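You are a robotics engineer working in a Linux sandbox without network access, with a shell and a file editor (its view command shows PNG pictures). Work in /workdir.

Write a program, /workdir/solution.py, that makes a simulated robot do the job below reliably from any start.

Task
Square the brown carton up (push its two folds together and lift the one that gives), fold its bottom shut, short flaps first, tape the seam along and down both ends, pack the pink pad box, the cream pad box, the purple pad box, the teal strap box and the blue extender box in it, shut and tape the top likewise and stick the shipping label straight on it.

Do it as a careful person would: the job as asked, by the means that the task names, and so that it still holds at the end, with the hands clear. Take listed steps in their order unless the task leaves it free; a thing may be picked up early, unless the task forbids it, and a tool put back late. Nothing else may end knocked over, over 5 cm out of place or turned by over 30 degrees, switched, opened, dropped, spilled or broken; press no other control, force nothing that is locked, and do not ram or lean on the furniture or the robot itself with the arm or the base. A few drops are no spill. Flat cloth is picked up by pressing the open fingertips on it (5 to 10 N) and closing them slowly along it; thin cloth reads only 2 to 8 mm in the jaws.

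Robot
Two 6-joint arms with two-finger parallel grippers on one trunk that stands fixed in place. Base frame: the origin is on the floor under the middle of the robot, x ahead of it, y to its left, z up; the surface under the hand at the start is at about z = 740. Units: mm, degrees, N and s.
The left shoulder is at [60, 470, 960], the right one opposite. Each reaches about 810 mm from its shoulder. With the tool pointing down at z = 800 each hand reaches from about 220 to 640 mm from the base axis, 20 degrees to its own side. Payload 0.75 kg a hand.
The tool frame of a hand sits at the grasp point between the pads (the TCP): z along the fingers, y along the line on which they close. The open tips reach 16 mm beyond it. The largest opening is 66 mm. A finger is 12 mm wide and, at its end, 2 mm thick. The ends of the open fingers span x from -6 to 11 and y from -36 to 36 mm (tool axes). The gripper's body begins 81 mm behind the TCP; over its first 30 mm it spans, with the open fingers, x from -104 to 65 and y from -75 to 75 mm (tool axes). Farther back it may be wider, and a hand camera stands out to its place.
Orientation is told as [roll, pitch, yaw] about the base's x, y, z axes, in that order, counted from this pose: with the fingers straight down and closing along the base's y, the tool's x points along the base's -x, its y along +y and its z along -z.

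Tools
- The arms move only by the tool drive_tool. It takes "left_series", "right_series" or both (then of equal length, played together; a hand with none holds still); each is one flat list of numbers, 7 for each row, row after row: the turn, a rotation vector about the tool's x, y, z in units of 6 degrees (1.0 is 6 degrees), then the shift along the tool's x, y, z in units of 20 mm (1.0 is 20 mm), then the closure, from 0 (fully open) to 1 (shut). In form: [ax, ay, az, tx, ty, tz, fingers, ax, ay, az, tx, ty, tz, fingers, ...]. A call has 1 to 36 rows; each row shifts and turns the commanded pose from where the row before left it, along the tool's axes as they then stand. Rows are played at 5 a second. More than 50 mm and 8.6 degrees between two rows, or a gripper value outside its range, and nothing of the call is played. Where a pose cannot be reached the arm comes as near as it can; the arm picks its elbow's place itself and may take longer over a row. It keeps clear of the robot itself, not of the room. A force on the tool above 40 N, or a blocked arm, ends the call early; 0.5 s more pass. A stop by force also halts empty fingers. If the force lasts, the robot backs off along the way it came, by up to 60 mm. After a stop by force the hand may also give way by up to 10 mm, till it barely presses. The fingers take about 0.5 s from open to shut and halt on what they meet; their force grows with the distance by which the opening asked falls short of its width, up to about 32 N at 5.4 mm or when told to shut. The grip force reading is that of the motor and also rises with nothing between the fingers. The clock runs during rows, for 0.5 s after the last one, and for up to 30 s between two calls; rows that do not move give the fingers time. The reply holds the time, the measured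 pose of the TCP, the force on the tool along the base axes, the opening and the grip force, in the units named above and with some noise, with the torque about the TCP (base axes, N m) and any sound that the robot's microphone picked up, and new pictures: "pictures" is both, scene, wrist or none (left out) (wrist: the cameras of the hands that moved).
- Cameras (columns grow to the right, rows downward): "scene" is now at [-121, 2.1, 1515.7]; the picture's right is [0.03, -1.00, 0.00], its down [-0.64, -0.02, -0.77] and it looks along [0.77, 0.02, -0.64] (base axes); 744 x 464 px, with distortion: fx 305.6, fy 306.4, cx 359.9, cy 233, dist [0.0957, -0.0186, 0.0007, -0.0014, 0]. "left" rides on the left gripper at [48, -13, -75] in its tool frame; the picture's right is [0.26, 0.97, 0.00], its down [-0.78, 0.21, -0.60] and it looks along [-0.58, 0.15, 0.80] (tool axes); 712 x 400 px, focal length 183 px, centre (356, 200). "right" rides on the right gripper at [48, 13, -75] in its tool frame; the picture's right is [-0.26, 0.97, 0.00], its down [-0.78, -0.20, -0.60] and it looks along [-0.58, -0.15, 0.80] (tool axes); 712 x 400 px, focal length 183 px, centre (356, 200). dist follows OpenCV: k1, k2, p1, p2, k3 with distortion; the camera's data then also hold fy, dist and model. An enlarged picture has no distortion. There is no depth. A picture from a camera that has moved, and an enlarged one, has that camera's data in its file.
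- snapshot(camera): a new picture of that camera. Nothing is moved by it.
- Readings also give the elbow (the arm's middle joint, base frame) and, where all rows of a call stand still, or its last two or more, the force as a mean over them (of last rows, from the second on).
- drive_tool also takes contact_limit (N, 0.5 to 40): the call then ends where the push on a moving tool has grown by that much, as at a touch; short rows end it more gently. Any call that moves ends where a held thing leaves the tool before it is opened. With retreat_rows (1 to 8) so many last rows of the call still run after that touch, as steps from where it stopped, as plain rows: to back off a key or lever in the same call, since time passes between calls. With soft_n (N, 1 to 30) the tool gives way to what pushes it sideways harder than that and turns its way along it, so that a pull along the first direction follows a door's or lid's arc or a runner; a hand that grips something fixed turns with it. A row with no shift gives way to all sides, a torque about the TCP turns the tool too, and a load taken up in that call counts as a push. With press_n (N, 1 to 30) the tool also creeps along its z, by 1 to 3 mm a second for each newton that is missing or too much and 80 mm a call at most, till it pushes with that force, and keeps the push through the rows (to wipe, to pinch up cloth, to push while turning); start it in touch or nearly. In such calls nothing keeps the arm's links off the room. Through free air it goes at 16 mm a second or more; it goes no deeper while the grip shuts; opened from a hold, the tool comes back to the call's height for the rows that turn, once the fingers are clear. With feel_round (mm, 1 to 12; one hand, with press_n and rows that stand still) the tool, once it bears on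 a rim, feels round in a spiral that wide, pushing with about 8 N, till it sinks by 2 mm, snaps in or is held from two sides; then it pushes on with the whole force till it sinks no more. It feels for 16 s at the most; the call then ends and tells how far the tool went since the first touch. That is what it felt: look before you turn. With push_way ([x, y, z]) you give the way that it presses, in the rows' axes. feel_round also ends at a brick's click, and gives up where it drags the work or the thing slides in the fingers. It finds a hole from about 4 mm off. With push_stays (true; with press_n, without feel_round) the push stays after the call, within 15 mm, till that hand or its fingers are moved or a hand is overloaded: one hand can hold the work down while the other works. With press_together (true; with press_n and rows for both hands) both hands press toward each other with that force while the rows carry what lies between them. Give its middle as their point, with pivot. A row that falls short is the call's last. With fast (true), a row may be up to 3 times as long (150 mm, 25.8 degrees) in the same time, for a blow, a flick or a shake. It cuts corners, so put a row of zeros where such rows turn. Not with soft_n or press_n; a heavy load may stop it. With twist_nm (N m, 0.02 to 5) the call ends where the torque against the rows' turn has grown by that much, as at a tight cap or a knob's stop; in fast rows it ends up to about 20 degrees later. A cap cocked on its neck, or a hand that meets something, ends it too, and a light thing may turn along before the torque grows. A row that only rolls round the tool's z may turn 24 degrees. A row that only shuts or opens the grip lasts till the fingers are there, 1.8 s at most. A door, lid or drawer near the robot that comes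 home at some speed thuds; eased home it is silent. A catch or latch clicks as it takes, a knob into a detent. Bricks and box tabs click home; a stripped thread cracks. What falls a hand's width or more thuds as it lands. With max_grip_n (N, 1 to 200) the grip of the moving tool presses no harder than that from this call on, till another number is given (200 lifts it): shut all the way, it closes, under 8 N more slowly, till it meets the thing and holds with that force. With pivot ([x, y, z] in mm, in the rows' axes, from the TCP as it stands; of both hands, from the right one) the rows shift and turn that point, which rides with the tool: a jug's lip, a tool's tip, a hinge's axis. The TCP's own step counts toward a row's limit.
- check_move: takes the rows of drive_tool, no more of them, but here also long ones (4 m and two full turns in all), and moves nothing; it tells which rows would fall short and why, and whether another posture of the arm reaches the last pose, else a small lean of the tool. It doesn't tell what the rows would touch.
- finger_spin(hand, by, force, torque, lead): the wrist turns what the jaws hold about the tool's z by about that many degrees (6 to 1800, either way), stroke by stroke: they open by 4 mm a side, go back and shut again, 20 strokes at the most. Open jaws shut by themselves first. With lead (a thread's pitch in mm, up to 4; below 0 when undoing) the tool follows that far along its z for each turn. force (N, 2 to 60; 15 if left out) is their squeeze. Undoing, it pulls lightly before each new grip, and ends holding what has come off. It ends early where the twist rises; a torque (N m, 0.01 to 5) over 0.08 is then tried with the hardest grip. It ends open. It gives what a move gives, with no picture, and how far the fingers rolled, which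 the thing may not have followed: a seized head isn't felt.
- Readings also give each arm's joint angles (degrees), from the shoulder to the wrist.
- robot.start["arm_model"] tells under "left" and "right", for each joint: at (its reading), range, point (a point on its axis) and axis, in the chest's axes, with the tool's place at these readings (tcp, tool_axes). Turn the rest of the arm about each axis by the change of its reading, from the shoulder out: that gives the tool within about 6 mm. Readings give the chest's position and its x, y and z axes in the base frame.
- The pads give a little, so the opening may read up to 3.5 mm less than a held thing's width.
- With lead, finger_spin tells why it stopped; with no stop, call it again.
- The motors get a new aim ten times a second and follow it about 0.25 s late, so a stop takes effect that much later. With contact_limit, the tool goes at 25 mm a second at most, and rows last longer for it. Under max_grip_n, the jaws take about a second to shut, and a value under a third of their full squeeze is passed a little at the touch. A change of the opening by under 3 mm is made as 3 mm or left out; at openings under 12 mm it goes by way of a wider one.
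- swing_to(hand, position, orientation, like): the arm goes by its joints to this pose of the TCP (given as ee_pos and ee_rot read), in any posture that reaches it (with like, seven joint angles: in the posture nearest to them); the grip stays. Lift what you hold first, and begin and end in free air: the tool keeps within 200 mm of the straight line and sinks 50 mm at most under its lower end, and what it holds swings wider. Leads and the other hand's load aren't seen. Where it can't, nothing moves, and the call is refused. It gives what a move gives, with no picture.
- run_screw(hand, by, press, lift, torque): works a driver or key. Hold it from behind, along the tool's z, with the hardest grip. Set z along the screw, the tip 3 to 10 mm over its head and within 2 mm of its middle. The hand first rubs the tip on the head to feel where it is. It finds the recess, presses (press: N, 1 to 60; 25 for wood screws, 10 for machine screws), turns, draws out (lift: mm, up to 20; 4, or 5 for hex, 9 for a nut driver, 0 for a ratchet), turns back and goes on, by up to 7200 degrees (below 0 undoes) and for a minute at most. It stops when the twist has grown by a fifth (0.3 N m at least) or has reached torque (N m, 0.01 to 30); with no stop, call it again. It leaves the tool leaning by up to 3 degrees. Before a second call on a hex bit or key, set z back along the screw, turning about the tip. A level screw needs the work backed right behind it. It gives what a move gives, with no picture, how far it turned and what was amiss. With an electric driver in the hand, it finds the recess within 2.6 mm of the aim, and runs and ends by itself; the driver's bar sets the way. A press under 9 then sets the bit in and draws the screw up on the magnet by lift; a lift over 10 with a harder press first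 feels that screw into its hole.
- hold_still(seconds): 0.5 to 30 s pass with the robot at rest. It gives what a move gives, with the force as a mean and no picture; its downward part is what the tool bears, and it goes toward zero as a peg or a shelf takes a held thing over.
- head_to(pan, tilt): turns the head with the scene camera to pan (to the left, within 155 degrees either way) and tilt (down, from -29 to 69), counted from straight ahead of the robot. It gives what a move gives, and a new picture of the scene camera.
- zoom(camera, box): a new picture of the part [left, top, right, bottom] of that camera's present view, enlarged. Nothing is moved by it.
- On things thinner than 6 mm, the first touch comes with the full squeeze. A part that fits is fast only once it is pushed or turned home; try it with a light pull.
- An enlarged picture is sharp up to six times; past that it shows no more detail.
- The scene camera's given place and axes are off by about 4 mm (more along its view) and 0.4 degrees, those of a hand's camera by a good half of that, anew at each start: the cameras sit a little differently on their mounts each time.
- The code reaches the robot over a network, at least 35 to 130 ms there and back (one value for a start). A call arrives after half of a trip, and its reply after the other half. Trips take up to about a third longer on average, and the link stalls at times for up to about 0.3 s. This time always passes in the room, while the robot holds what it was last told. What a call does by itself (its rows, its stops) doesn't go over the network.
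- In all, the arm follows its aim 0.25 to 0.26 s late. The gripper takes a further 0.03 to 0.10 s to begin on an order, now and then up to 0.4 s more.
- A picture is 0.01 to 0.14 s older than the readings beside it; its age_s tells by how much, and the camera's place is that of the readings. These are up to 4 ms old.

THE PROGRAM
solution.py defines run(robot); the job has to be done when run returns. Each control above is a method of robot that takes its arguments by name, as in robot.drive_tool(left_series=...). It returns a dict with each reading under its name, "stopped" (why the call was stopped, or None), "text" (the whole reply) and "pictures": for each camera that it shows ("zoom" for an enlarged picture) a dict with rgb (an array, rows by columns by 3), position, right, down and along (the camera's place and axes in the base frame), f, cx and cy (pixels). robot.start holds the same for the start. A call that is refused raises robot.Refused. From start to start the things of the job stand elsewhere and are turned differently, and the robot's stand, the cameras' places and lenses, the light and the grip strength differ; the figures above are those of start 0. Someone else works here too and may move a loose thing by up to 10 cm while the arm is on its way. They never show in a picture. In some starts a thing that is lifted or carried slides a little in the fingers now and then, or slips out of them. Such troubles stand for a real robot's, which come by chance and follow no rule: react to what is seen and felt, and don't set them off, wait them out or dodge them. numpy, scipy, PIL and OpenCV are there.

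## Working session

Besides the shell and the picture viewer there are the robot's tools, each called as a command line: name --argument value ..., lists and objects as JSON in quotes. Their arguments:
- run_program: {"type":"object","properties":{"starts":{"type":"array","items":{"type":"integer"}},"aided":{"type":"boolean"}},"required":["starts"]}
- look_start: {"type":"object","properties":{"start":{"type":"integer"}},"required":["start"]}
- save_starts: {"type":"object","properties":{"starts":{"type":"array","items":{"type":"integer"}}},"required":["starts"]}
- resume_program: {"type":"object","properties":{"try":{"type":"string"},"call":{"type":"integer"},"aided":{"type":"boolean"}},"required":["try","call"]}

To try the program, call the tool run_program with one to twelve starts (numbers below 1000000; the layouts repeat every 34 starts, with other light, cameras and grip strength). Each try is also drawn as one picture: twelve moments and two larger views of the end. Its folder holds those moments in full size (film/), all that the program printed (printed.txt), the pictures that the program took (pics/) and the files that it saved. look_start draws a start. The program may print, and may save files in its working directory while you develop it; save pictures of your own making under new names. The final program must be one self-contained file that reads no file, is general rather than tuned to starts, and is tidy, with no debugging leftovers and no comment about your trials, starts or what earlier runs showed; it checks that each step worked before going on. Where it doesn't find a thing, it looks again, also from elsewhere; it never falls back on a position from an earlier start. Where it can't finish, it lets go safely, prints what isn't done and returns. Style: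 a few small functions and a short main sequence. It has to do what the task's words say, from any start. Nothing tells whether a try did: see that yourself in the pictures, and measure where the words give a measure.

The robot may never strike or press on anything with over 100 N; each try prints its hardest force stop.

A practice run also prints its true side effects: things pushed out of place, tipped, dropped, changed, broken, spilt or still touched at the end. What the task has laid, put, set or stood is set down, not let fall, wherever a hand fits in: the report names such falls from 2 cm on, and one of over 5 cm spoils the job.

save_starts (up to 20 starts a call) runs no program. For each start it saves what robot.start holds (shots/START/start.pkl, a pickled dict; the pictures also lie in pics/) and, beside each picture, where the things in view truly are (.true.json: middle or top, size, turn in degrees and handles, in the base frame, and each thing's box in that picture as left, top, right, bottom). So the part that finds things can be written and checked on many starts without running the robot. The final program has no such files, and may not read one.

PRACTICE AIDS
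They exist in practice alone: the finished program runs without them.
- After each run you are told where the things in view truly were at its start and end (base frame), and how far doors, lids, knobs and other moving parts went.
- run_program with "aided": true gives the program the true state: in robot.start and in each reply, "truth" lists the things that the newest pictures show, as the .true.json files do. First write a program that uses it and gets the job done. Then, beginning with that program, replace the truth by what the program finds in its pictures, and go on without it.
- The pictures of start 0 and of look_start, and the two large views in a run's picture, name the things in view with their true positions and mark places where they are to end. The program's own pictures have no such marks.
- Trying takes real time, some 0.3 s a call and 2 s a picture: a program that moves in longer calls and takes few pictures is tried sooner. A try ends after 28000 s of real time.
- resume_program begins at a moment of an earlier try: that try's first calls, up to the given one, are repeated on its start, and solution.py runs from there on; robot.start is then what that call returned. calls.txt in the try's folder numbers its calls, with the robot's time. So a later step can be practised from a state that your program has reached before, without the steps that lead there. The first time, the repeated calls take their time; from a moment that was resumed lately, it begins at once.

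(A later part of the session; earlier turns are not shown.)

```bash
cd /workdir; sed -n 1,420p dev/steps.py
```

```text
# ---------------------------------------------------------------- handling the carton

def still_there(rig, name):
    """Looks once more just before a thing is touched, and fails if it now shows up elsewhere."""
    place = rig.places[name]
    seen, quality = locate(rig.zoom(surroundings(name, place, 110), margin=0), name, place, 110)
    if quality > SURE and apart(seen, place) > 10:
        raise Failed(f"the {name} has been moved")


def look_closely(rig, arm, name, place, within, solids=None):
    """Where a hand's camera sees a thing that should be so near this place. It may be dazzled, so a later attempt does without it."""
    seen, quality = locate(rig.snap(arm.hand), name, place, 25, 8, solids)
    note("  seen", place, seen, thing(rig, name))
    if quality < SURE and rig.attempt:
        return place
    if quality < SURE or apart(seen, place) > within:
        raise Failed(f"the {name} is not seen in its place")
    return seen


def tips(arm):
    return arm.pose[0] + 16 * arm.pose[1][:, 2]


def both(rig, *poses):
    """The ways of both arms through poses that are given as functions of the hand."""
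    return {arm: [pose(hand) for pose in poses] for hand, arm in rig.arms.items()}


def slide_flat_carton(rig):
    """Slides the flat carton under the fingertips to where both hands get at its folds."""
    on = lambda place, up: lambda hand: on_flat(hand, place, up)
    flat = find(rig, "flat carton")
    goal = squaring_place(rig, flat)
    for _ in range(3):
        if apart(flat, goal) < 9:
            break
        rig.enter(both(rig, on(flat, 40), on(goal, 0)))
        still_there(rig, "flat carton")
        rig.move(both(rig, *(on(place, -5) for place in np.linspace(flat, goal, 6))), step=10)
        rig.show("  slid " + state(rig))
        rig.settle(rig.left, rig.right, within=3, ways=vec(1, 1, 0, 0, 0, 0))
        rig.show("  slid " + state(rig))
        rig.left.trim = rig.right.trim = np.zeros(6)
        rig.move(both(rig, on(goal, -5), on(goal, 50)), step=15)
        park(rig, *HANDS)
        flat = find(rig, "flat carton")
    return flat


def part_folds(rig, flat):
    """Feels for the table at both folds, pushes these together and lifts the right one. Returns where the carton then lies."""
    left, right, along = rig.left, rig.right, frame(flat)[1][:, 0]
    up, lag = ((2, 23), (0, 23), (3.5, 20), (-1.5, 27), (2, 28))[rig.attempt % 5]
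    beside = at_fold(flat, 2, -16)
    still_there(rig, "flat carton")
    rig.move({left: [behind_fold(flat, 2, 0, 10)], right: [raised(beside, 5)]}, step=5)
    rig.settle(left, right, tries=2)
    rig.press_in(lambda depth: {left: behind_fold(flat, 2, 0, -depth)}, range(-2, 9, 2), 5)
    rig.press_in(lambda depth: {right: raised(beside, -depth)}, range(4, 15, 2), 4)
    up += right.pose[0][2] - beside[0][2]
    rig.show(f"  stands {up:.1f}")
    lifted = lambda angle, press: raised(at_fold(flat, angle, press), up)
    rig.go(right, lifted(2, -16))
    press = rig.press_in(lambda depth: {right: lifted(2, depth)}, range(0, 58, 3), lag)
    shift = (tips(right) - frame(flat)[0]) @ along - 203
    rig.show(f"squeezed {press} {shift:.1f} " + state(rig))
    flat = flat + shift * along
    way = [lifted(angle, np.interp(angle, [8, 25, 40], [press + shift, 4, 0])) for angle in (*range(3, 10), *np.arange(10, 51, 2.5))]
    rig.play({right: way})
    with suppress(Failed):
        if find_opened(rig, flat)[1] > 25:
            return flat
    rig.play({right: [at_fold(flat, angle, 0) for angle in range(48, 3, -4)]})
    raise Failed("the carton has not opened")


def raise_walls(rig, flat, angle, slide):
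    """Lifts the right fold from this angle on, and leans the walls over till their creases keep them upright."""
    left, right, along = rig.left, rig.right, frame(flat)[1][:, 0]
    rig.enter({left: [behind_fold(flat, angle, 0, 50), behind_fold(flat, angle), behind_fold(flat, 90, slide)],
               right: [raised(at_fold(flat, angle, -16), 50), *(at_fold(flat, a, 0, slide * (a > 50)) for a in (angle, 90, 135))]})
    rig.move({left: [behind_fold(flat, angle, 0, 22)], right: [raised(at_fold(flat, angle, -16), 16)]}, step=20)
    rig.settle(left, right)
    if angle < 8:
        pushed = part_folds(rig, flat)
        flat, slide = pushed, slide + (flat - pushed) @ along
    else:
        rig.move({left: [behind_fold(flat, angle, 0, 2)], right: [at_fold(flat, angle, -16)]}, step=5)
        rig.go(right, *(at_fold(flat, a, np.interp(a, [25, 40], [8, 0])) for a in np.linspace(angle, max(angle, 50), 12)), step=6)
    angles = np.linspace(max(angle, 50), 90, 24)
    shares = np.interp(angles, [50, 76], [0, 1])
    rig.play({left: [behind_fold(flat, a, slide * s + 4 * min(1, 5 * s), min(12, 120 * s)) for a, s in zip(angles, shares)],
              right: [at_fold(flat, a, 0, slide * s) for a, s in zip([*angles, 92, 94], [*shares, 1, 1])]})
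    rig.show(f"  upright {state(rig)}")
    press = rig.press_in(lambda depth: {right: at_fold(flat, 95, depth, slide)}, range(2, 15, 2), 8)
    rig.shift(left, 120 * Z - 60 * along)
    rig.leave(left)
    rig.play({right: [at_fold(flat, a, press, slide) for a in range(98, 138, 3)]})
    rig.show(f"  over {state(rig)}", right)
    rig.call("hold_still", seconds=8)
    rig.play({right: [at_fold(flat, a, np.interp(a, [80, 92, 98], [-9, 0, press]), slide) for a in range(137, 79, -3)]})
    rig.shift(right, 50 * Z + 50 * along)


def square_up(rig):
    """Raises the walls, from wherever they are, unless they stand square."""
    def look():
        park(rig, *HANDS)
        rig.places["carton"], angle = find_opened(rig, rig.places.get("carton", rig.places["flat carton"]))
        return rig.places["carton"], angle

    place, angle = look()
    if angle < 8:
        rig.places["flat carton"] = place
        raise_walls(rig, slide_flat_carton(rig), 2, SLIDE)
    elif abs(angle - 90) > 7:
        raise_walls(rig, place + turn(Z, place[2]) @ X * 85 * (1 - cos(angle)), min(angle, 88), SLIDE * (angle < 50) / 2)
    if abs(look()[1] - 90) > 7:
        raise Failed("the carton does not stay square")


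def true_up(rig, place):
    """Shifts the clasping hands past each other till the carton, which stands on its open flaps, has no skew."""
    shape = lambda v: placed([solid + np.outer(solid[:, 1], X) * sin(v[3]) for solid in carton(FLAP, FLAP)], *v[:3])
    for _ in range(4):
        target = Target(rig.zoom(np.vstack(shape([*place, 0]))), "card")
        (*place, skew), _ = fit([target], shape, [*place, 0], [10, 10, 5, 5], (25, 15, 8, 4))
        note(f"  skew {vec(*place, skew)} {state(rig)}")
        if abs(skew) < 1.2:
            break
        across = turn(Z, place[2]) @ Y * LONG * sin(np.clip(skew, -6, 6))
        rig.move({arm: [(arm.goal[0] + across * side, arm.goal[1])] for arm, side in ((rig.left, 1), (rig.right, -1))}, step=3)


def carry(rig, name, end, heights, touch, angles):
    """Clasps the carton by its end walls and sets it down at the place end, rolling it away from the robot between two angles.

    heights are those of its walls' middle at 0 and at 90 degrees; touch is where it is held at 0, from that middle.
    """
    start = find(rig, name, rig.places["carton"])

    def held(share, lift, gap):
        angle = np.interp(share, [0, 1], angles)
        height = heights[0] * cos(angle) + heights[1] * sin(angle) + lift
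        middle, R = frame(start + (end - start) * min(1, 2 * share), TABLE + height)
        return {arm: clasp(arm.hand, middle + R @ turn(X, -angle) @ touch, R, 90 - angle, gap) for arm in rig.arms.values()}

    each = lambda *rows: {arm: [row[arm] for row in rows] for arm in rig.arms.values()}
    rig.enter(each(held(0, 0, 25), *(held(share, 25, -8) for share in np.linspace(0, 1, 5)), held(1, 0, 8)))
    still_there(rig, name)
    rig.settle(rig.left, rig.right, within=3)
    gap = -rig.press_in(lambda depth: held(0, 0, -depth), range(0, 17, 2), 15)
    steps = [(0, 8), (0, 16), *((share, 25) for share in np.linspace(0, 1, 25)), *((1, lift) for lift in (15, 10, 6, 3, 0, -2))]
    rig.play(each(*(held(*step, gap) for step in steps)))
    rig.places["carton"] = end
    rig.show(f"  down {state(rig)}")
    if name in ("lying carton", "carton with its bottom open"):
        true_up(rig, end)
    back = lambda arm, by, up: (arm.goal[0] - own_end(arm.hand, frame(end)[1]) @ X * (by - gap) + up * Z, arm.goal[1])
    rig.move({arm: [back(arm, 8, 0), back(arm, 20, 35)] for arm in rig.arms.values()}, step=5)
    park(rig, *HANDS)


def tumble(rig, before, after, end, heights, touch):
    """Rolls the carton onto its next side and to the place end, unless it lies on that side already."""
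    rolled = lambda: recognise(rig, (before, after), rig.places["carton"], 150) == after
    rig.work_place = end
    if not rolled():
        carry(rig, before, end, heights, touch, (0, 90))
        if not rolled():
            raise Failed("the carton has not rolled over")


def strayed(rig, side, creep=0):
    """Whether the carton, once it has crept so far, stands where it is hard to tape."""
    place = rig.places["carton"] + creep
    hard = min(taping_margins(rig, place, UNDER[side] + 2 * DEEP)) < -8
    return rig.attempt < 4 and (hard or apart(place, rig.work_place + CREEP) > 32)


def keep_in_reach(rig, side):
    """Finds the carton that has this side up, and lifts it back to the work place if it has strayed. Returns the state of its flaps."""
    def look():
        name = recognise(rig, [f"carton with its {side} {state}" for state in ("open", "loose", "shut")], rig.places["carton"])
        rig.places["carton"] = find(rig, name, rig.places["carton"])
        return name

    name = look()
    creep = CREEP * ("open" in name)
    if strayed(rig, side, creep):
        carry(rig, name, rig.work_place + CREEP - creep, (0, UNDER[side] + DEEP), vec(0, -34 * (side == "top"), 55), (90, 90))
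        name = look()
    return name.split()[-1]


def turn_bottom_up(rig):
    tumble(rig, "lying carton", "carton with its bottom open", bottom_up_place(rig), (WIDE, DEEP + FLAP), 55 * Z)


# ---------------------------------------------------------------- folding and taping

def pinch_long_flaps(rig, rim, R):
    """Folds in the short flaps, then takes the long ones low down, which keeps the short ones under, and starts them."""
    short = lambda angle: lambda hand: short_flap(hand, rim, R, angle)
    long = lambda angle, up, *closure: lambda hand: long_flap(hand, rim, R, angle, 40, up, *closure)
    rig.play(both(rig, *map(short, range(-20, 106, 8))))
    rig.call("hold_still", seconds=5)
    note("  short " + state(rig))
    rig.move(both(rig, short(30), lambda hand: raised(short(30)(hand), 70), long(0, 110, OPEN), long(0, 50)), step=20)
    rig.move(both(rig, long(0, 50, opening(16)), long(0, 0)), step=8)
    rig.settle(rig.left, rig.right, within=2.5)
    rig.play(both(rig, *[long(0, 0, SHUT)] * 3, *(long(angle, 0) for angle in range(0, 51, 5))))
    rig.call("hold_still", seconds=2)
    note("  rolled " + state(rig))


def leave_long_flap(rig, arm, rim, R, inward):
    """Lets a long flap spring back and draws the fingers off it. The hand moves inward, which frees its tip from the crease."""
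    rig.go(arm, long_flap(arm.hand, rim, R, 24, 40, 3))
    at = partial(long_flap, arm.hand, rim + inward * own_end(arm.hand, R)[:, 1], R)
    arm.trim = np.zeros(6)
    rig.go(arm, at(24, 40, 8, opening(30)), step=3)
    rig.show("  L open " + state(rig), arm)
    rig.go(arm, at(22, 35, 45), step=10)
    rig.show("  L up " + state(rig), arm)
    rig.go(arm, at(22, -35, 80), step=15)


def find_rim(rig, side, state, *args, **options):
    """The middle of the carton's rim and its axes, with this side up and its flaps in this state."""
    place = rig.places["carton"] = find(rig, f"carton with its {side} {state}", rig.places["carton"], *args, **options)
    return frame(place, TABLE + UNDER[side] + 2 * DEEP)


def push_far_flap(rig, rim, R):
    """Lays the far flap flat with the right hand, which stays on it and so holds the carton."""
    right = rig.right
    rig.go(right, raised(far_flap(rim, R, 5), 60), far_flap(rim, R, 5), step=20)
    note("  behind " + state(rig))
    rig.go(right, *(far_flap(rim, R, angle) for angle in range(12, 91, 6)), step=7)
    rig.press_in(lambda depth: {right: far_flap(rim, R, 90, depth)}, range(5, 24, 3), 11)
    note("  far " + state(rig))


def push_near_flap(rig, rim, R):
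    """Lays the near flap flat with the left hand, which takes both long flaps over from the right one."""
    left = rig.left
    rig.grip(left, OPEN)
    rig.go(left, near_flap(rim, R, 10), step=15)
    note("  round " + state(rig))
    rig.go(left, *(near_flap(rim, R, angle) for angle in range(18, 91, 6)), step=7)
    rig.bear(left, HOLD)
    rig.shift(rig.right, 60 * Z)
    park(rig, "right")


def fold_flaps(rig, side):
    """Folds the short flaps in, then the long ones, and leaves the left hand on these."""
    left, right = rig.left, rig.right
    rim, R = find_rim(rig, side, "open")
    ways = {arm: [*(short_flap(arm.hand, rim, R, a) for a in (-25, 105)),
                  *(long_flap(arm.hand, rim, R, a, 40, up) for a, up in ((0, 110), (0, 0), (50, 0)))] for arm in (left, right)}
    ways[right] += [far_flap(rim, R, 0), far_flap(rim, R, 90)]
    rig.enter(ways)
    still_there(rig, f"carton with its {side} open")
    pinch_long_flaps(rig, rim, R)
    leave_long_flap(rig, right, rim, R, 10)
    rig.shift(right, 45 * Z)
    push_far_flap(rig, rim, R)
    leave_long_flap(rig, left, rim, R, 3)
    rim, R = find_rim(rig, side, "ajar", 50, 16, free=())
    rig.swing(left, *near_flap(rim, R, 10, -35)[:2], (False, True))
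    push_near_flap(rig, rim, R)


def fold_again(rig, rim, R):
    """Pushes down long flaps that have sprung back, and leaves the left hand on them."""
    rig.enter({rig.right: [raised(far_flap(rim, R, 5), 60), far_flap(rim, R, 5), far_flap(rim, R, 90)],
               rig.left: [near_flap(rim, R, 10, -35), near_flap(rim, R, 10), near_flap(rim, R, 90)]})
    push_far_flap(rig, rim, R)
    push_near_flap(rig, rim, R)


def held_gun(arm, grip):
    """The pose of the gun in this hand."""
    p, R = arm.pose
    return p - R @ grip[1].T @ grip[0], R @ grip[1].T


def measure_grip(rig, grip):
    """How the gun truly sits in the right hand. It may have slid along its handle and swung about the pads."""
    def slipped(v):
        return grip[0] + v[:3], grip[1] @ spin(v[3:])

    if not 12 < rig.right.width < 30:
        raise Failed("the tape gun is not in the hand")
    shape = lambda v: moved(whole_gun(), *held_gun(rig.right, slipped(v)))
    target = Target(rig.zoom(np.vstack(shape(np.zeros(6))), margin=0.25), "tape")
    found = []
    for slide, _, pivot in sorted(block((0, -14, -28, 12), (0,), (0, 8, -8, 18, 30, 45)), key=norm):
        values, (match,) = fit([target], shape, vec(slide, 0, 0, 0, pivot, 0), [4, 2, 2, 2, 8, 4], (45, 30, 15, 8, 4))
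        found.append((match, values))
        if match > 0.55:
            break
    match, values = max(found, key=lambda trial: trial[0])
    note(f"  grip {values} {match:.2f} n {len(found)}", gunlog(rig, grip=slipped(values)))
    return slipped(values) if match > 0.3 else grip


def over_gun(rig, pose, *closure):
    """Brings the right hand to just over a pose at the tape gun. Returns where that is.

    Where the wrist would come nearly straight on the way down, it is bent over first and then held still.
    """
    right, over = rig.right, raised(pose, 36)
    if ease("right", [right.goal, pose], right.flipped) > 4:
        rig.go(right, (*raised(pose, 70), *closure), over, step=15)
    else:
        over = rising("right", pose, True)[1]
        rig.enter({right: [(*over, *closure)]}, flips=(True,))
    rig.settle(right)
    return over


def take_gun(rig):
    """Picks up the tape gun by its handle. Returns how it sits in the hand."""
    right, place = rig.right, find(rig, "tape gun", free=("right",))
    p, R = on_gun(place)
    rig.enter({right: [(p - 170 * R[:, 2], R, OPEN)]}, flips=(False,))
    place = look_closely(rig, right, "tape gun", place, 25)
    pose = on_gun(place)
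    over = over_gun(rig, pose, opening(46))
    rig.show("  over gun", right)
    rig.go(right, pose, step=8)
    rig.settle(right)
    note("  at gun", gunlog(rig))
    rig.take(right, on_gun(place, GUN_HUNG))
    rig.gun_home = place if rig.gun_home is None else rig.gun_home
    rig.go(right, over, step=5)
    rig.leave(right)
    rig.swing(right, *raised(pose, 260), (False, True))
    return measure_grip(rig, GUN_GRIP)


def roll_gun(rig, rim, R, grip, *stops, twist=0):
    """Takes the roller through these stops, steering it back onto the seam at each. Returns the sounds heard.

    The hand is twisted about its fingers by twist, which presses the roller on a wall as the jaws give.
    """
    right, rig.heard = rig.right, []
    for at in stops:
        try:
            rig.go(right, gun_on(rim, R, *at, (grip[0], grip[1] @ turn(Z, twist))), step=5)
        except Failed:
            if right.width < 12:
                raise
        astray = right.miss.reshape(2, 3) @ R * [[0, 1, 0], [1, 0, 1]]
        right.trim = np.clip(right.trim + 0.7 * (astray @ R.T).ravel(), -15, 15)
        note(f"  roll {vec(*at).round()}", gunlog(rig, rim, R, grip))
    return rig.heard


def watch_roller(rig, grip):
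    """The grip, allowing for how far the gun has swung sideways in the jaws: the roller's black end shows it."""
    origin, axes = held_gun(rig.right, grip)
    end = origin + axes @ (ROLLER + 29 * Z)
    disc, guess = arc(0, 0, 12.5, range(0, 360, 30), (0,)) @ axes.T + (end[2] - TABLE) * Z, end * vec(1, 1, 0)
    place, quality = locate(rig.zoom(end + block((-60, 60), (-60, 60), (0,))), "roller", guess, 30, 0, [disc])
    aside = (place - guess)[:2] @ axes[:2, 2] * (quality > SURE)
    note(f"  aside {-aside:.0f} q {quality:.2f}")
    return grip[0], turn(Y, np.degrees(aside / 180)) @ grip[1]


def follow(rig, side):
    """The rim of the carton whose flaps are held shut, from what the hands leave in sight of their edges."""
    height = UNDER[side] + 2 * DEEP
    lid = lambda place: placed(cuboid(2 * LONG, 2 * WIDE, 1, height), *place)
    target = Target(rig.zoom(lid(rig.places["carton"])[0], margin=0.25), "card")
    place, (match,) = fit([target], lid, rig.places["carton"], [10, 10, 4], (45, 25, 12, 6, 4))
    note(f"  follow {place} {match:.2f}", thing(rig, "inside top"))
    if match > 0.2:
        rig.places["carton"] = place
    return frame(rig.places["carton"], TABLE + height)


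def hold_beyond_seam(rig, rim, R):
    """Moves the left hand out of the gun's way, and lets it bear on the carton again."""
    left, pose = rig.left, beyond_seam(rim, R)
    rig.bear(left, 0)
    rig.shift(left, 50 * Z)
    rig.swing(left, *raised(pose, 50)[:2], (False, True))
    rig.go(left, raised(pose, 8), step=15)
    rig.go(left, pose, step=4)
    with suppress(Failed):
        rig.bear(left, HOLD)
    rig.show("  bears " + state(rig), left)


def tape_right_end(rig, rim, R, grip):
    """Presses the roller on the right wall till the tape takes, and rolls it up and over the rim."""
    roll = partial(roll_gun, rig, rim, R, grip)
    roll((LONG + 25, -28, 9))
    with suppress(Failed):
        rig.settle(rig.right)
    twist = next((twist for twist in range(0, 22, 3) if "rip" in roll((LONG, -28, 9), twist=twist)), None)
    if twist is None:
        roll((LONG + 25, -28, 9))
        raise Failed("the tape does not take")
    for height, more in (-17, 1), (-9, 1), (-6, 1), (-10, 3), (-5, 2):
        twist = min(24, twist + more)
        if "rip" in roll((LONG - 3, height, 9), twist=twist):
            break
    roll((LONG - 3, -6, 9), twist=twist)
    roll((LONG - 4, -4, 10), (LONG + 5, 6, 12), (LONG - 4, 22, 14))
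```

```bash
cd /workdir; sed -n 421,900p dev/steps.py
```

```text
def tape_along(rig, rim, R, grip, *places):
    """Rolls the tape along the seam, watching the roller. Returns how the gun then sits in the hand."""
    for along in places:
        grip = watch_roller(rig, grip)
        roll_gun(rig, rim, R, grip, (along, -2, 12))
    return grip


def tape_left_end(rig, rim, R, grip):
    """Swings the roller over the rim, presses it on the left wall, first high up, then lower down, and tips the blade onto the tape."""
    def takes(height, twist):
        """The twist makes the gun swing toward the robot, so the hand moves the other way."""
        return "rip" in roll_gun(rig, rim + (3 + 1.55 * twist) * R[:, 1], R, grip, (-LONG, height, 51), twist=-twist)

    rig.right.trim = np.zeros(6)
    roll_gun(rig, rim, R, grip, (-LONG - 10, 14, 25), (-LONG - 20, 2, 46))
    grip = measure_grip(rig, (grip[0], turn(Y, 3) @ grip[1]))
    roll_gun(rig, rim + 3 * R[:, 1], R, grip, (-LONG - 18, 0, 47))
    high_up = lambda: np.clip(rig.right.miss[2] - 6, -14, 0)
    roll_gun(rig, rim + 3 * R[:, 1], R, grip, (-LONG - 14, high_up(), 48))
    twist = next((twist for twist in range(0, 27, 2) if takes(high_up(), twist)), 18)
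    any(takes(height, twist + more) for more, height in ((0, -16), (1, -24), (3, -26), (5, -20), (8, -26), (11, -22)))
    any("snap" in roll_gun(rig, rim + 1.5 * twist * R[:, 1], R, grip, (4 - LONG, -34, lean), twist=-twist / 2) for lean in (48, 42, 34, 26, 18))
    rig.go(rig.right, *(gun_on(rim, R, *at, grip) for at in ((-LONG - 35, -30, 36), (-LONG - 35, 70, 30), (LONG + 45, 110, 20))), step=15)


def run_tape(rig, side, grip):
    """Lays one strip of tape up the right end, along the seam and down the left end."""
    tape_right_end(rig, *follow(rig, side), grip)
    grip, seam = measure_grip(rig, grip), follow(rig, side)
    roll_gun(rig, *seam, grip, (105, 18, 12), (103, 9, 12), (101, 3, 12), (98, -2, 12))
    grip = tape_along(rig, *seam, grip, 75, 50)
    hold_beyond_seam(rig, *seam)
    seam = follow(rig, side)
    tape_left_end(rig, *seam, tape_along(rig, *seam, grip, 23, -3, -29, -55, -81, -108))


def taped(view, rim, R, xs, zs):
    """Whether the seam is of a warmer colour than the card beside it at all these places."""
    warm = lambda *ys: view.sample(tints(view.colour)[1], view.project(rim + block(xs, ys, zs) @ R.T))
    note("  warm", view.camera, np.round([warm(-7, 7).min(), warm(-7, 7).max(), np.median(warm(-50, 50))], 2).astype(str))
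    return warm(-7, 7).min() > np.median(warm(-50, 50)) + 0.25


def is_taped(rig, side):
    """Looks at the seam from above, and at each end from the hand on that side."""
    rim, R = find_rim(rig, side, "shut")
    whole = taped(rig.zoom(rim + block((-LONG, LONG), (-55, 55), (0,)) @ R.T), rim, R, range(-110, 111, 20), (3.5,))
    for arm, end in (rig.left, -1), (rig.right, 1):
        wall, eye = rim + R @ vec(end * LONG, 0, -25), rim + R @ vec(end * (LONG + 100), -20, 100)
        rig.swing(arm, eye, aim(wall - eye, -end * R[:, 1]), (False, True))
        rig.grip(arm, OPEN)
        whole &= taped(rig.snap(arm.hand), rim, R, (end * LONG,), (-10, -22, -32))
        park(rig, arm.hand)
    return whole


def put_gun(rig, place):
    """Lays the tape gun down at this place."""
    right, pose = rig.right, on_gun(place, GUN_HUNG)
    rig.enter({right: [raised(pose, 220)]}, flips=(False,))
    pose = on_gun(place, measure_grip(rig, GUN_HUNG))
    over = over_gun(rig, pose)
    rig.go(right, raised(pose, -3), step=5)
    note("  down", gunlog(rig), thing(rig, "tape gun"))
    rig.release(right, 46)
    rig.go(right, over, step=12)
    park(rig, "right")
    find(rig, "tape gun", place, 60, free=("right",))


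def tape_seam(rig, side):
    """Takes the gun and tapes the seam that the left hand holds shut."""
    rim, R = follow(rig, side)
    grip = take_gun(rig)
    rig.enter({rig.right: stroke(rim, R, grip)})
    run_tape(rig, side, measure_grip(rig, grip))


def close(rig, side):
    """Folds and tapes one side. Until the top is done, the gun is laid where it is out of the way."""
    state = keep_in_reach(rig, side)
    if state == "shut" and is_taped(rig, side):
        return
    if state == "open":
        fold_flaps(rig, side)
    else:
        fold_again(rig, *find_rim(rig, side, state))
    ck("held_" + side)
    if strayed(rig, side):
        raise Failed("the carton has strayed")
    attempt(rig, tape_seam, side, hands=("right",), tries=3)
    rig.bear(rig.left, 0)
    park(rig, "left")
    put_gun(rig, rig.gun_home if side == "top" else vec(480, min(rig.gun_home[1], -560), 5))
    if not is_taped(rig, side):
        raise Failed("the tape does not stick all along")


def return_gun(rig):
    """Sees to it that the tape gun lies where it lay at first."""
    astray = lambda: apart(find(rig, "tape gun"), rig.gun_home) > 35
    if astray():
        take_gun(rig)
        put_gun(rig, rig.gun_home)
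        if astray():
            raise Failed("the tape gun is not in its place")


def lay_on_side(rig):
    tumble(rig, "carton with its bottom shut", "lying taped carton", upright_place(rig), (DEEP + FLAP, WIDE), vec(0, -50, 15))


def stand_upright(rig):
    tumble(rig, "lying taped carton", "carton with its top open", upright_place(rig), (WIDE, DEEP + 3.5), vec(0, -34, 55))


# ---------------------------------------------------------------- packing

def check_held(arm, name):
    if not -6 < arm.width - BOXES[name][1] < 10:
        raise Failed(f"the {name} box is not in the hand")


def take_box(rig, arm, name, place, lean):
    """Takes a box by its long sides, watching it from the hand till the fingers are just over it."""
    foot = foot_at(rig, place)
    pose = on_box(name, place, foot, lean)
    rig.enter({arm: [(*raised(pose, 70), OPEN), pose]})
    for up, within in (38, 25), (21, 4):
        rig.go(arm, raised(pose, up), step=12)
        rig.settle(arm)
        place = look_closely(rig, arm, name, place, within, cuboid(*BOXES[name], foot))
        pose = on_box(name, place, foot, lean)
    rig.go(arm, pose, step=4)
    rig.show("  astride", arm)
    if arm.miss[2] < -10.5:
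        raise Failed(f"a finger has landed on the {name} box")
    rig.settle(arm, within=2.5, tries=1)
    rig.show("  at box", arm)
    rig.take(arm, pose, 14)
    check_held(arm, name)
    rig.go(arm, raised(pose, 60), step=10)
    note("  lifted", lean, arm.width, thing(rig, name))
    rig.leave(arm)
    check_held(arm, name)


def put_box(rig, arm, name, above, high):
    """Takes the held box down through the poses above(height), from high up, and lets it go."""
    rig.enter({arm: [above(high), above(0)]})
    rig.settle(arm)
    check_held(arm, name)
    rig.go(arm, *(above(up) for up in (80, 58, 42, 15) if up < high), step=12)
    rig.settle(arm, within=2.5, tries=1)
    rig.go(arm, above(0), step=4)
    rig.show(f"  put {thing(rig, name)} {state(rig)}", arm)
    check_held(arm, name)
    rig.release(arm, BOXES[name][1] + 9)
    rig.go(arm, *(above(up) for up in (20, 80, high) if up <= high), step=12)


def pack(rig, colour):
    """Puts a box in the carton with the right hand. One that is hard to get at is first set down where that hand has room."""
    keep_in_reach(rig, "top")
    name = find_box(rig, colour)
    _, place, _, margin = grasp_choice(rig, name, ["right"], LEANS[:1])
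    if margin < 5:
        hand, place, lean, _ = grasp_choice(rig, name, HANDS, LEANS)
        spot = relay_place(rig, name, hand, lean)
        take_box(rig, rig.arms[hand], name, place, lean)
        put_box(rig, rig.arms[hand], name, lambda up: on_box(name, spot, foot_at(rig, spot) + up, lean), 80)
        park(rig, hand)
        place = find(rig, name, spot, 40, 16)
    take_box(rig, rig.right, name, place, LEANS[0])
    carton_place = rig.places["carton"] = find(rig, "carton with its top open", rig.places["carton"], free=())
    put_box(rig, rig.right, name, lambda up: in_slot(name, carton_place, up), 215)
    del rig.places[name]
    note("  packed", thing(rig, name), state(rig))
    park(rig, "right")


# ---------------------------------------------------------------- labelling

def hanging_label(arm, values):
    """The label in this hand: how it is shifted and turned between the fingers, and how far it droops."""
    along, across, twist, droop = values
    stiff = block((-38, 38), (0, 0.5), (-38, 0))
    limp = block((-38, 38), (0, 0.5), (0, 76)) @ turn(X, droop).T
    p, R = arm.pose
    return moved([stiff, limp], p + R @ vec(across, 0, 35 + along), R @ turn(Y, twist))


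def take_label(rig):
    """Pinches the label's free end and draws it off the feeder."""
    right, place = rig.right, find(rig, "label")
    tilt = label_tilt(rig)
    at = lambda along, up, gap: on_label(place, TABLE + LABEL_LEVEL, along, up, tilt, gap)
    rig.enter({right: [at(-70, 25, 36), at(-43, -6, 36)]})
    still_there(rig, "label")
    rig.go(right, at(-68, -6, 36), step=10)
    rig.settle(right)
    rig.go(right, at(-43, -6, 36), step=4)
    rig.settle(right, within=2.5, tries=1)
    rig.play({right: [at(*row) for row in np.linspace((-43, -6, 36), (-38, 6, 0), 7)]})
    rig.grip(right, SHUT)
    rig.go(right, at(-50, 30, 0), at(-65, 90, 0), step=5)
    note("  label", tilt, thing(rig, "label"))


def lay_label(rig, rim, R):
    """Lays the held label lengthwise on the near flap, far end first, and slips the fingers off it."""
    right, spot = rig.right, rig.places["carton"] + R @ vec(0, -42, 180)
    at = lambda along, up, gap=0: on_label(spot, rim[2] + 3.5, along, up, 25, gap)
    rig.enter({right: [at(-15, 90), at(-38, 0), at(-100, 0)]})
    rig.settle(right)
    expected = vec(0, 0, 0, 15)
    target = Target(rig.zoom(np.vstack(hanging_label(right, expected)), margin=0.5), "white")
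    values, (match,) = fit([target], lambda v: hanging_label(right, v), expected, [6, 5, 6, 5], (45, 25, 12, 6, 4))
    note(f"  hanging {values} {match:.2f}", thing(rig, "shipping"))
    if match < 0.45:
        raise Failed("the label is not in the hand")
    slip = turn(Y, -values[2])
    held = lambda p, axes, closure: (p + axes @ (35 * Z - slip @ vec(values[1], 0, 35 + values[0])), axes @ slip, closure)
    rig.go(right, held(*at(-15, 75)))
    rig.settle(right)
    rig.go(right, held(*at(-15, 55)), held(*at(-29, 30)), held(*at(-38, 5)), step=4)
    rig.grip(right, opening(10))
    rig.go(right, held(*at(-85, 10, 10)), step=3)
    rig.go(right, held(*at(-110, 60, 10)), step=10)
    park(rig, "right")


def stick_label(rig):
    """Takes the label to the carton. If it is no longer on the feeder, nor on the carton, it sticks to a finger."""
    rim, R = find_rim(rig, "top", "shut")
    shows = lambda name, place: locate(rig.zoom(surroundings(name, place, 110), margin=0), name, place, 110)[1] > SURE
    if not rig.attempt or shows("label", rig.places["label"]):
        take_label(rig)
    elif shows("stuck label", rig.places["carton"]):
        return
    rig.grip(rig.right, SHUT)
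    lay_label(rig, rim, R)


def press_label(rig):
    """Presses the label down from end to end, and checks that it sits straight."""
    _, R = find_rim(rig, "top", "shut")
    place = find(rig, "stuck label", rig.places["carton"] + R @ vec(0, -42, 0), 60, 24)
    dabs = [on_top(place, along, up) for along in (0, -24, -48, 24, 48) for up in (12, -3, -7, -7, 12)]
    rig.enter({rig.right: [raised(dabs[0], 20), *dabs]})
    rig.settle(rig.right)
    rig.go(rig.right, *dabs, step=7)
    rig.show(f"  pressed {thing(rig, 'shipping')} {state(rig)}", rig.right)
    park(rig, "right")
    find_rim(rig, "top", "shut")
    skew = find(rig, "stuck label", place, 40, 16)[2] - rig.places["carton"][2]
    note("  skew", skew)
    if abs(skew) > 6:
        print(f"The label sits {abs(skew):.0f} degrees askew.")


# ---------------------------------------------------------------- the job

def set_down(rig, arm):
    """Puts what a hand holds back where it was taken; if the way there is barred, by way of the parking place."""
    for trial in range(8):
        with suppress(Failed):
            if arm.source is not None and arm.width > 10:
                if trial % 4 == 3:
                    park(rig, arm.hand)
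                if arm.width < 30 and trial < 5:
                    return put_gun(rig, rig.places["tape gun"])
                rig.enter({arm: [raised(arm.source, 60), arm.source]})
                rig.go(arm, arm.source, step=6)
            return


def let_go(rig, hands=HANDS):
    """Takes the hands away, after setting down what they hold."""
    for arm in map(rig.arms.get, hands):
        arm.load = 0
        set_down(rig, arm)
        for back in (15, 10):
            with suppress(Failed):
                rig.release(arm, min(66, arm.width + 10))
                rig.go(arm, raised((arm.pose[0] - back * arm.pose[1][:, 2], arm.pose[1]), 20), step=10)
    for hand in hands * 2:
        with suppress(Failed):
            park(rig, hand)


def attempt(rig, step, *args, hands=HANDS, tries=8):
    """Does a step; where it fails, lets go and begins it again."""
    for rig.attempt in range(tries):
        try:
            return step(rig, *args)
        except Exception as failure:
            print(f"{step.__name__}: {failure}")
            note("FAILED", step.__name__, failure if isinstance(failure, Failed) else __import__("traceback").format_exc(), state(rig)); rig.show("  where"); rig.snap("scene")
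            let_go(rig, hands)
    raise Failed(f"{step.__name__} did not work")


JOB = [(calibrate,), (survey,), (square_up,), (turn_bottom_up,), (close, "bottom"), (lay_on_side,), (stand_upright,),
       *((pack, name) for name in GOODS), (close, "top"), (stick_label,), (press_label,), (return_gun,)]


def run(robot):
    rig = Rig(robot)
    for done, step in enumerate(JOB):
        try:
            attempt(rig, *step)
        except Failed as failure:
            print(f"Stopped, as {failure}. Not done:", ", ".join(" ".join([step.__name__, *args]) for step, *args in JOB[done:]))
            return
```

```bash
cd /workdir; cat dev/dbg.py; ls runs | tail -40; ls runs/106_start129; cat runs/106_start129/ck_stand_upright.txt; grep -n FAILED runs/106_start129/log.txt | cut -c1-200
```

```text
import json, time, pickle, traceback, os
np.set_printoptions(precision=1,suppress=True,linewidth=200)
G=None
def note(*a):
    with open('log.txt','a') as f: print(f"[{G.n if G else 0}]",*a,file=f)
class DRig(Rig):
    def __init__(s,robot):
        s.n=0; s.truth={}; s.seen=[]; s.reply=robot.start; s.took(robot.start); super().__init__(robot)
    def took(s,r):
        if 'truth' in r: s.seen=[t['name'] for t in r['truth']]
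        for t in r.get('truth',[]): s.truth[t['name']]=t
    def call(s,name,**kw):
        s.n+=1
        try: r=super().call(name,**kw)
        except Failed as e:
            s.n-=1; note('REFUSED',name,str(e)[:300]); raise
        s.took(r)
        if name in('zoom','snapshot'):
            with open('at.pkl','ab') as f: pickle.dump((s.n,{h:(a.read,a.joints,a.width) for h,a in s.arms.items()},dict(s.places),{k:s.truth[k] for k in s.seen}),f)
        if 'left_ee_pos' in r:
            s.reply=r
            if name in('drive_tool','hold_still','swing_to') and not r['stopped']:
                with open('kp.txt','a') as f:
                    for h,a in s.arms.items():
                        if h+'_series' in kw or kw.get('hand')==h: print(h,name,*np.round(np.r_[inverse(h,*a.told,a.flipped),inverse(h,*a.read,a.flipped),a.force,r[h+'_torque']],3).tolist(),s.n,file=f)
            extra=[l[:260] for l in r['text'].split('\n') if not l.startswith(('clock','left_','right_','chest','head pan','stops so far','left joints','right joints'))]
            if extra and name!='head_to': note('  !',name,extra)
        return r
    def show(s,tag,*arms):
        note(f"{tag}",*[f"{a.hand[0].upper()} p{a.pose[0]} e{a.pose[0]-a.goal[0]} er{rotvec(a.pose[1]@a.goal[1].T)} F{a.force.round()} w{a.width}" for a in arms or s.arms.values()])
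    def peek(s,P,half=250):
        return s.zoom([P+half*d for d in (Y,-Y)],margin=0)
def state(g):
    T=g.truth; c=T.get('brown carton',{})
    return ' '.join(map(str,['C' if 'brown carton' in g.seen else 'C(old)',c.get('centre'),c.get('yaw'),'tilt',c.get('tilt'),*[f"{n[13:].replace(' flap','').replace('bottom','b').replace('top','t').replace(' ','.')}={T[n]['now']:.0f}" for n in sorted(g.seen) if 'now' in T[n] and (abs(T[n]['now'])>3 or 'wall' in n)]]))
def thing(g,key):
    return ' '.join(('' if n in g.seen else 'OLD ')+f"{t['centre']} yaw {t.get('yaw')} tilt {t.get('tilt')}" for n,t in g.truth.items() if key in n)
def savepic(name,rgb): cv2.imwrite(name,np.ascontiguousarray(rgb[:,:,::-1]))
def ck(name,**st):
    g=G
    while os.path.exists(f'ck_{name}.pkl'): name+='+'
    d={k:v for k,v in g.__dict__.items() if k not in('robot','arms','left','right','scene','reply')}
    d['reply']={k:v for k,v in g.reply.items() if k!='pictures'}
    d['_arms']={h:dict(a.__dict__) for h,a in g.arms.items()}
    d['_scene']={k:v for k,v in g.scene.__dict__.items() if k not in('rgb','colour')}; d['_shape']=g.scene.rgb.shape
    pickle.dump((d,st),open(f'ck_{name}.pkl','wb')); open(f'ck_{name}.txt','w').write(f"{g.n} {g.reply['clock']}")
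    note(f"CK {name} t={g.reply['clock']}",state(g))
def restore(robot):
    import base64,zlib
    d,st=pickle.loads(zlib.decompress(base64.b64decode(CK[min(CK,key=lambda t:abs(t-robot.start["clock"]))])))
    g=DRig.__new__(DRig); DRig.__init__(g,robot); arms=g.arms; g.__dict__.update(d)
    for h in HANDS: arms[h].__dict__.update(d['_arms'][h])
    g.scene=View.__new__(View); g.scene.__dict__.update(d['_scene']); g.scene.rgb=np.zeros(d['_shape'],np.uint8)
    return g,st
def run(robot):
    global G
    G,st=restore(robot) if CK else (DRig(robot),{})
    env=globals(); env.update(st); env.update(g=G,rig=G,robot=robot)
    try: exec(CODE,env)
    except Exception as e:
        note('EXC',traceback.format_exc()[-900:]); print('EXC',repr(e)[:200]); G.show('at exc'); note(state(G))
        try: G.snap('scene')
        except Exception: pass

def R_yaw(R,yaw): return heading(R[:,0])+wrap(yaw-heading(R[:,0]),180)
def gunlog(g,rim=None,R=None,grip=None):
    if 'red tape gun' not in g.truth: return f'w {g.right.width} F {norm(g.right.force):.0f} miss {g.right.miss[:3]@R if rim is not None else 0}'
    A=g.right; T=g.truth['red tape gun']; O,ax=held_gun(A,grip or GUN_GRIP)
    c,h=np.array(T['centre']),np.array(T['handles'][0]); d=unit(c-h); n=unit(np.cross(d,ax[:,1])); a=turn(n,-10.6)@d; b=np.cross(n,a)
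    s=f"pivot {np.degrees(np.arcsin(a@ax[:,2])):.1f} O-err {ax.T@(c+37*a+8.5*b-O)} w {A.width} {'' if 'red tape gun' in g.seen else 'OLD'}"
    if rim is None: return s
    C=g.truth['brown carton']; RT=turn(Z,R_yaw(R,C['yaw'])); cc=np.array(C['centre'],float)
    rimT=cc+RT[:,1]*86.75*np.sign((rim-cc)@RT[:,1]); rimT[2]=rim[2]
    lean=np.degrees(np.arctan2(a@R[:,0],-a[2])); tilt=np.degrees(np.arcsin(a@R[:,1]))
    u=unit(Z-(Z@d)*d); v=np.cross(d,u); k=np.clip(cos(T['tilt'])/u[2],-1,1); zz=max((k*u+s_*np.sqrt(1-k*k)*v for s_ in(1,-1)),key=lambda z:z@ax[:,2]); axis=np.degrees(np.arcsin(RT.T@zz))[::2].round()
    return f"w {A.width} l {lean:.0f} t {tilt:.0f} ax {axis} m {(A.miss[:3]@R).round()} true {(RT.T@(c+141*a-51.5*b-rimT)).round()} mine {(R.T@(O+ax@ROLLER-rim)).round()} F {norm(A.force):.0f}"
def away(g,rim,R,grip):
    p,Q=gun_on(rim,R,-LONG-45,-30,40,grip); g.go(g.right,(p,Q),gun_on(rim,R,-LONG-45,70,30,grip),gun_on(rim,R,LONG,110,10,grip),step=15)
def inspect(g,rim,R):
    g.shift(g.left,70*Z); w=rim+R@vec(-LONG,0,-25); p=w+R@vec(-120,0,70)
    g.swing(g.left,p,aim(w-p,R[:,1])@turn(Y,20),(False,True)); v=g.snap('left')
    g.zoom([w+R@vec(0,a,b) for a in(-90,90) for b in(-60,50)],v)


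def job(g,first=0,last=99):
    names=[(a[0] if a else f.__name__) for f,*a in JOB]
    first=names.index(first) if isinstance(first,str) else first; last=names.index(last) if isinstance(last,str) else last
    for name,step in list(zip(names,JOB))[first:last+1]:
        attempt(g,*step); ck(name)
        if name in('blue','press_label'): g.peek(frame(g.places['carton'])[0]+100*Z,190)
    note('JOB END')
def inspect_r(g,rim,R):
    w=rim+R@vec(LONG,0,-25); p=w+R@vec(90,-30,130)
    g.swing(g.right,p,aim(w-p,-R[:,1])@turn(Y,20),(False,True)); v=g.snap('right')
    g.zoom([w+R@vec(0,a,b) for a in(-90,90) for b in(-60,50)],v)

def TEST(rig,name): return LEANS if rig.attempt or name=='purple' else LEANS[4:12] if name=='cream' else LEANS[12:]

def onto(self, pixels, z):
    """The points at height z that these pixels show."""
    xy = seen = (np.reshape(pixels, (-1, 2)) - self.centre) / self.focal
    for _ in range(6):
        r2 = (xy**2).sum(1, keepdims=True)
        xy = seen / (1 + self.dist[0] * r2 + self.dist[1] * r2**2)
    rays = np.c_[xy, np.ones(len(xy))] @ self.axes.T
    return self.eye + rays * (z - self.eye[2]) / np.minimum(rays[:, 2:], -1e-3)

View.onto=onto
104_start91
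105_start100
105_start101
105_start102
105_start103
105_start92
105_start93
105_start94
105_start95
105_start96
105_start97
105_start98
105_start99
106_start111
106_start115
106_start118
106_start119
106_start122
106_start124
106_start125
106_start126
106_start127
106_start129
106_start130
106_start136
107_start102
107_start111
107_start129
108_start137
108_start138
108_start139
108_start140
108_start141
108_start142
108_start143
108_start144
108_start146
108_start147
108_start148
108_start150
at.pkl
calls.txt
ck_bottom.pkl
ck_bottom.txt
ck_calibrate.pkl
ck_calibrate.txt
ck_held_bottom.pkl
ck_held_bottom.txt
ck_lay_on_side.pkl
ck_lay_on_side.txt
ck_square_up.pkl
ck_square_up.txt
ck_stand_upright.pkl
ck_stand_upright.txt
ck_survey.pkl
ck_survey.txt
ck_turn_bottom_up.pkl
ck_turn_bottom_up.txt
film
film.png
kp.txt
log.txt
pics
printed.txt
solution.py
386 541.2223:[423] FAILED pack a finger has landed on the pink box C [465.0, -191.0, 792.0] -71.0 tilt 90 back.b=90 back.wall=88 front.b=90 left.b=90 left.wall=92
237:[448] FAILED pack the pink box is not in the hand C [465.0, -191.0, 792.0] -71.0 tilt 90 back.wall=88 front.b=90 left.b=90 left.wall=92 right.b=90
251:[480] FAILED pack the pink box is not in the hand C [465.0, -191.0, 792.0] -71.0 tilt 90 back.wall=88 front.b=90 left.b=90 left.wall=92 right.b=90
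263:[504] FAILED pack the pink is not seen in its place C [465.0, -191.0, 792.0] -71.0 tilt 90 back.wall=88 front.b=90 left.b=90 left.wall=92
275:[523] FAILED pack the pink is not seen in its place C [465.0, -191.0, 792.0] -71.0 tilt 90 back.wall=88 front.b=90 left.b=90 left.wall=92
```

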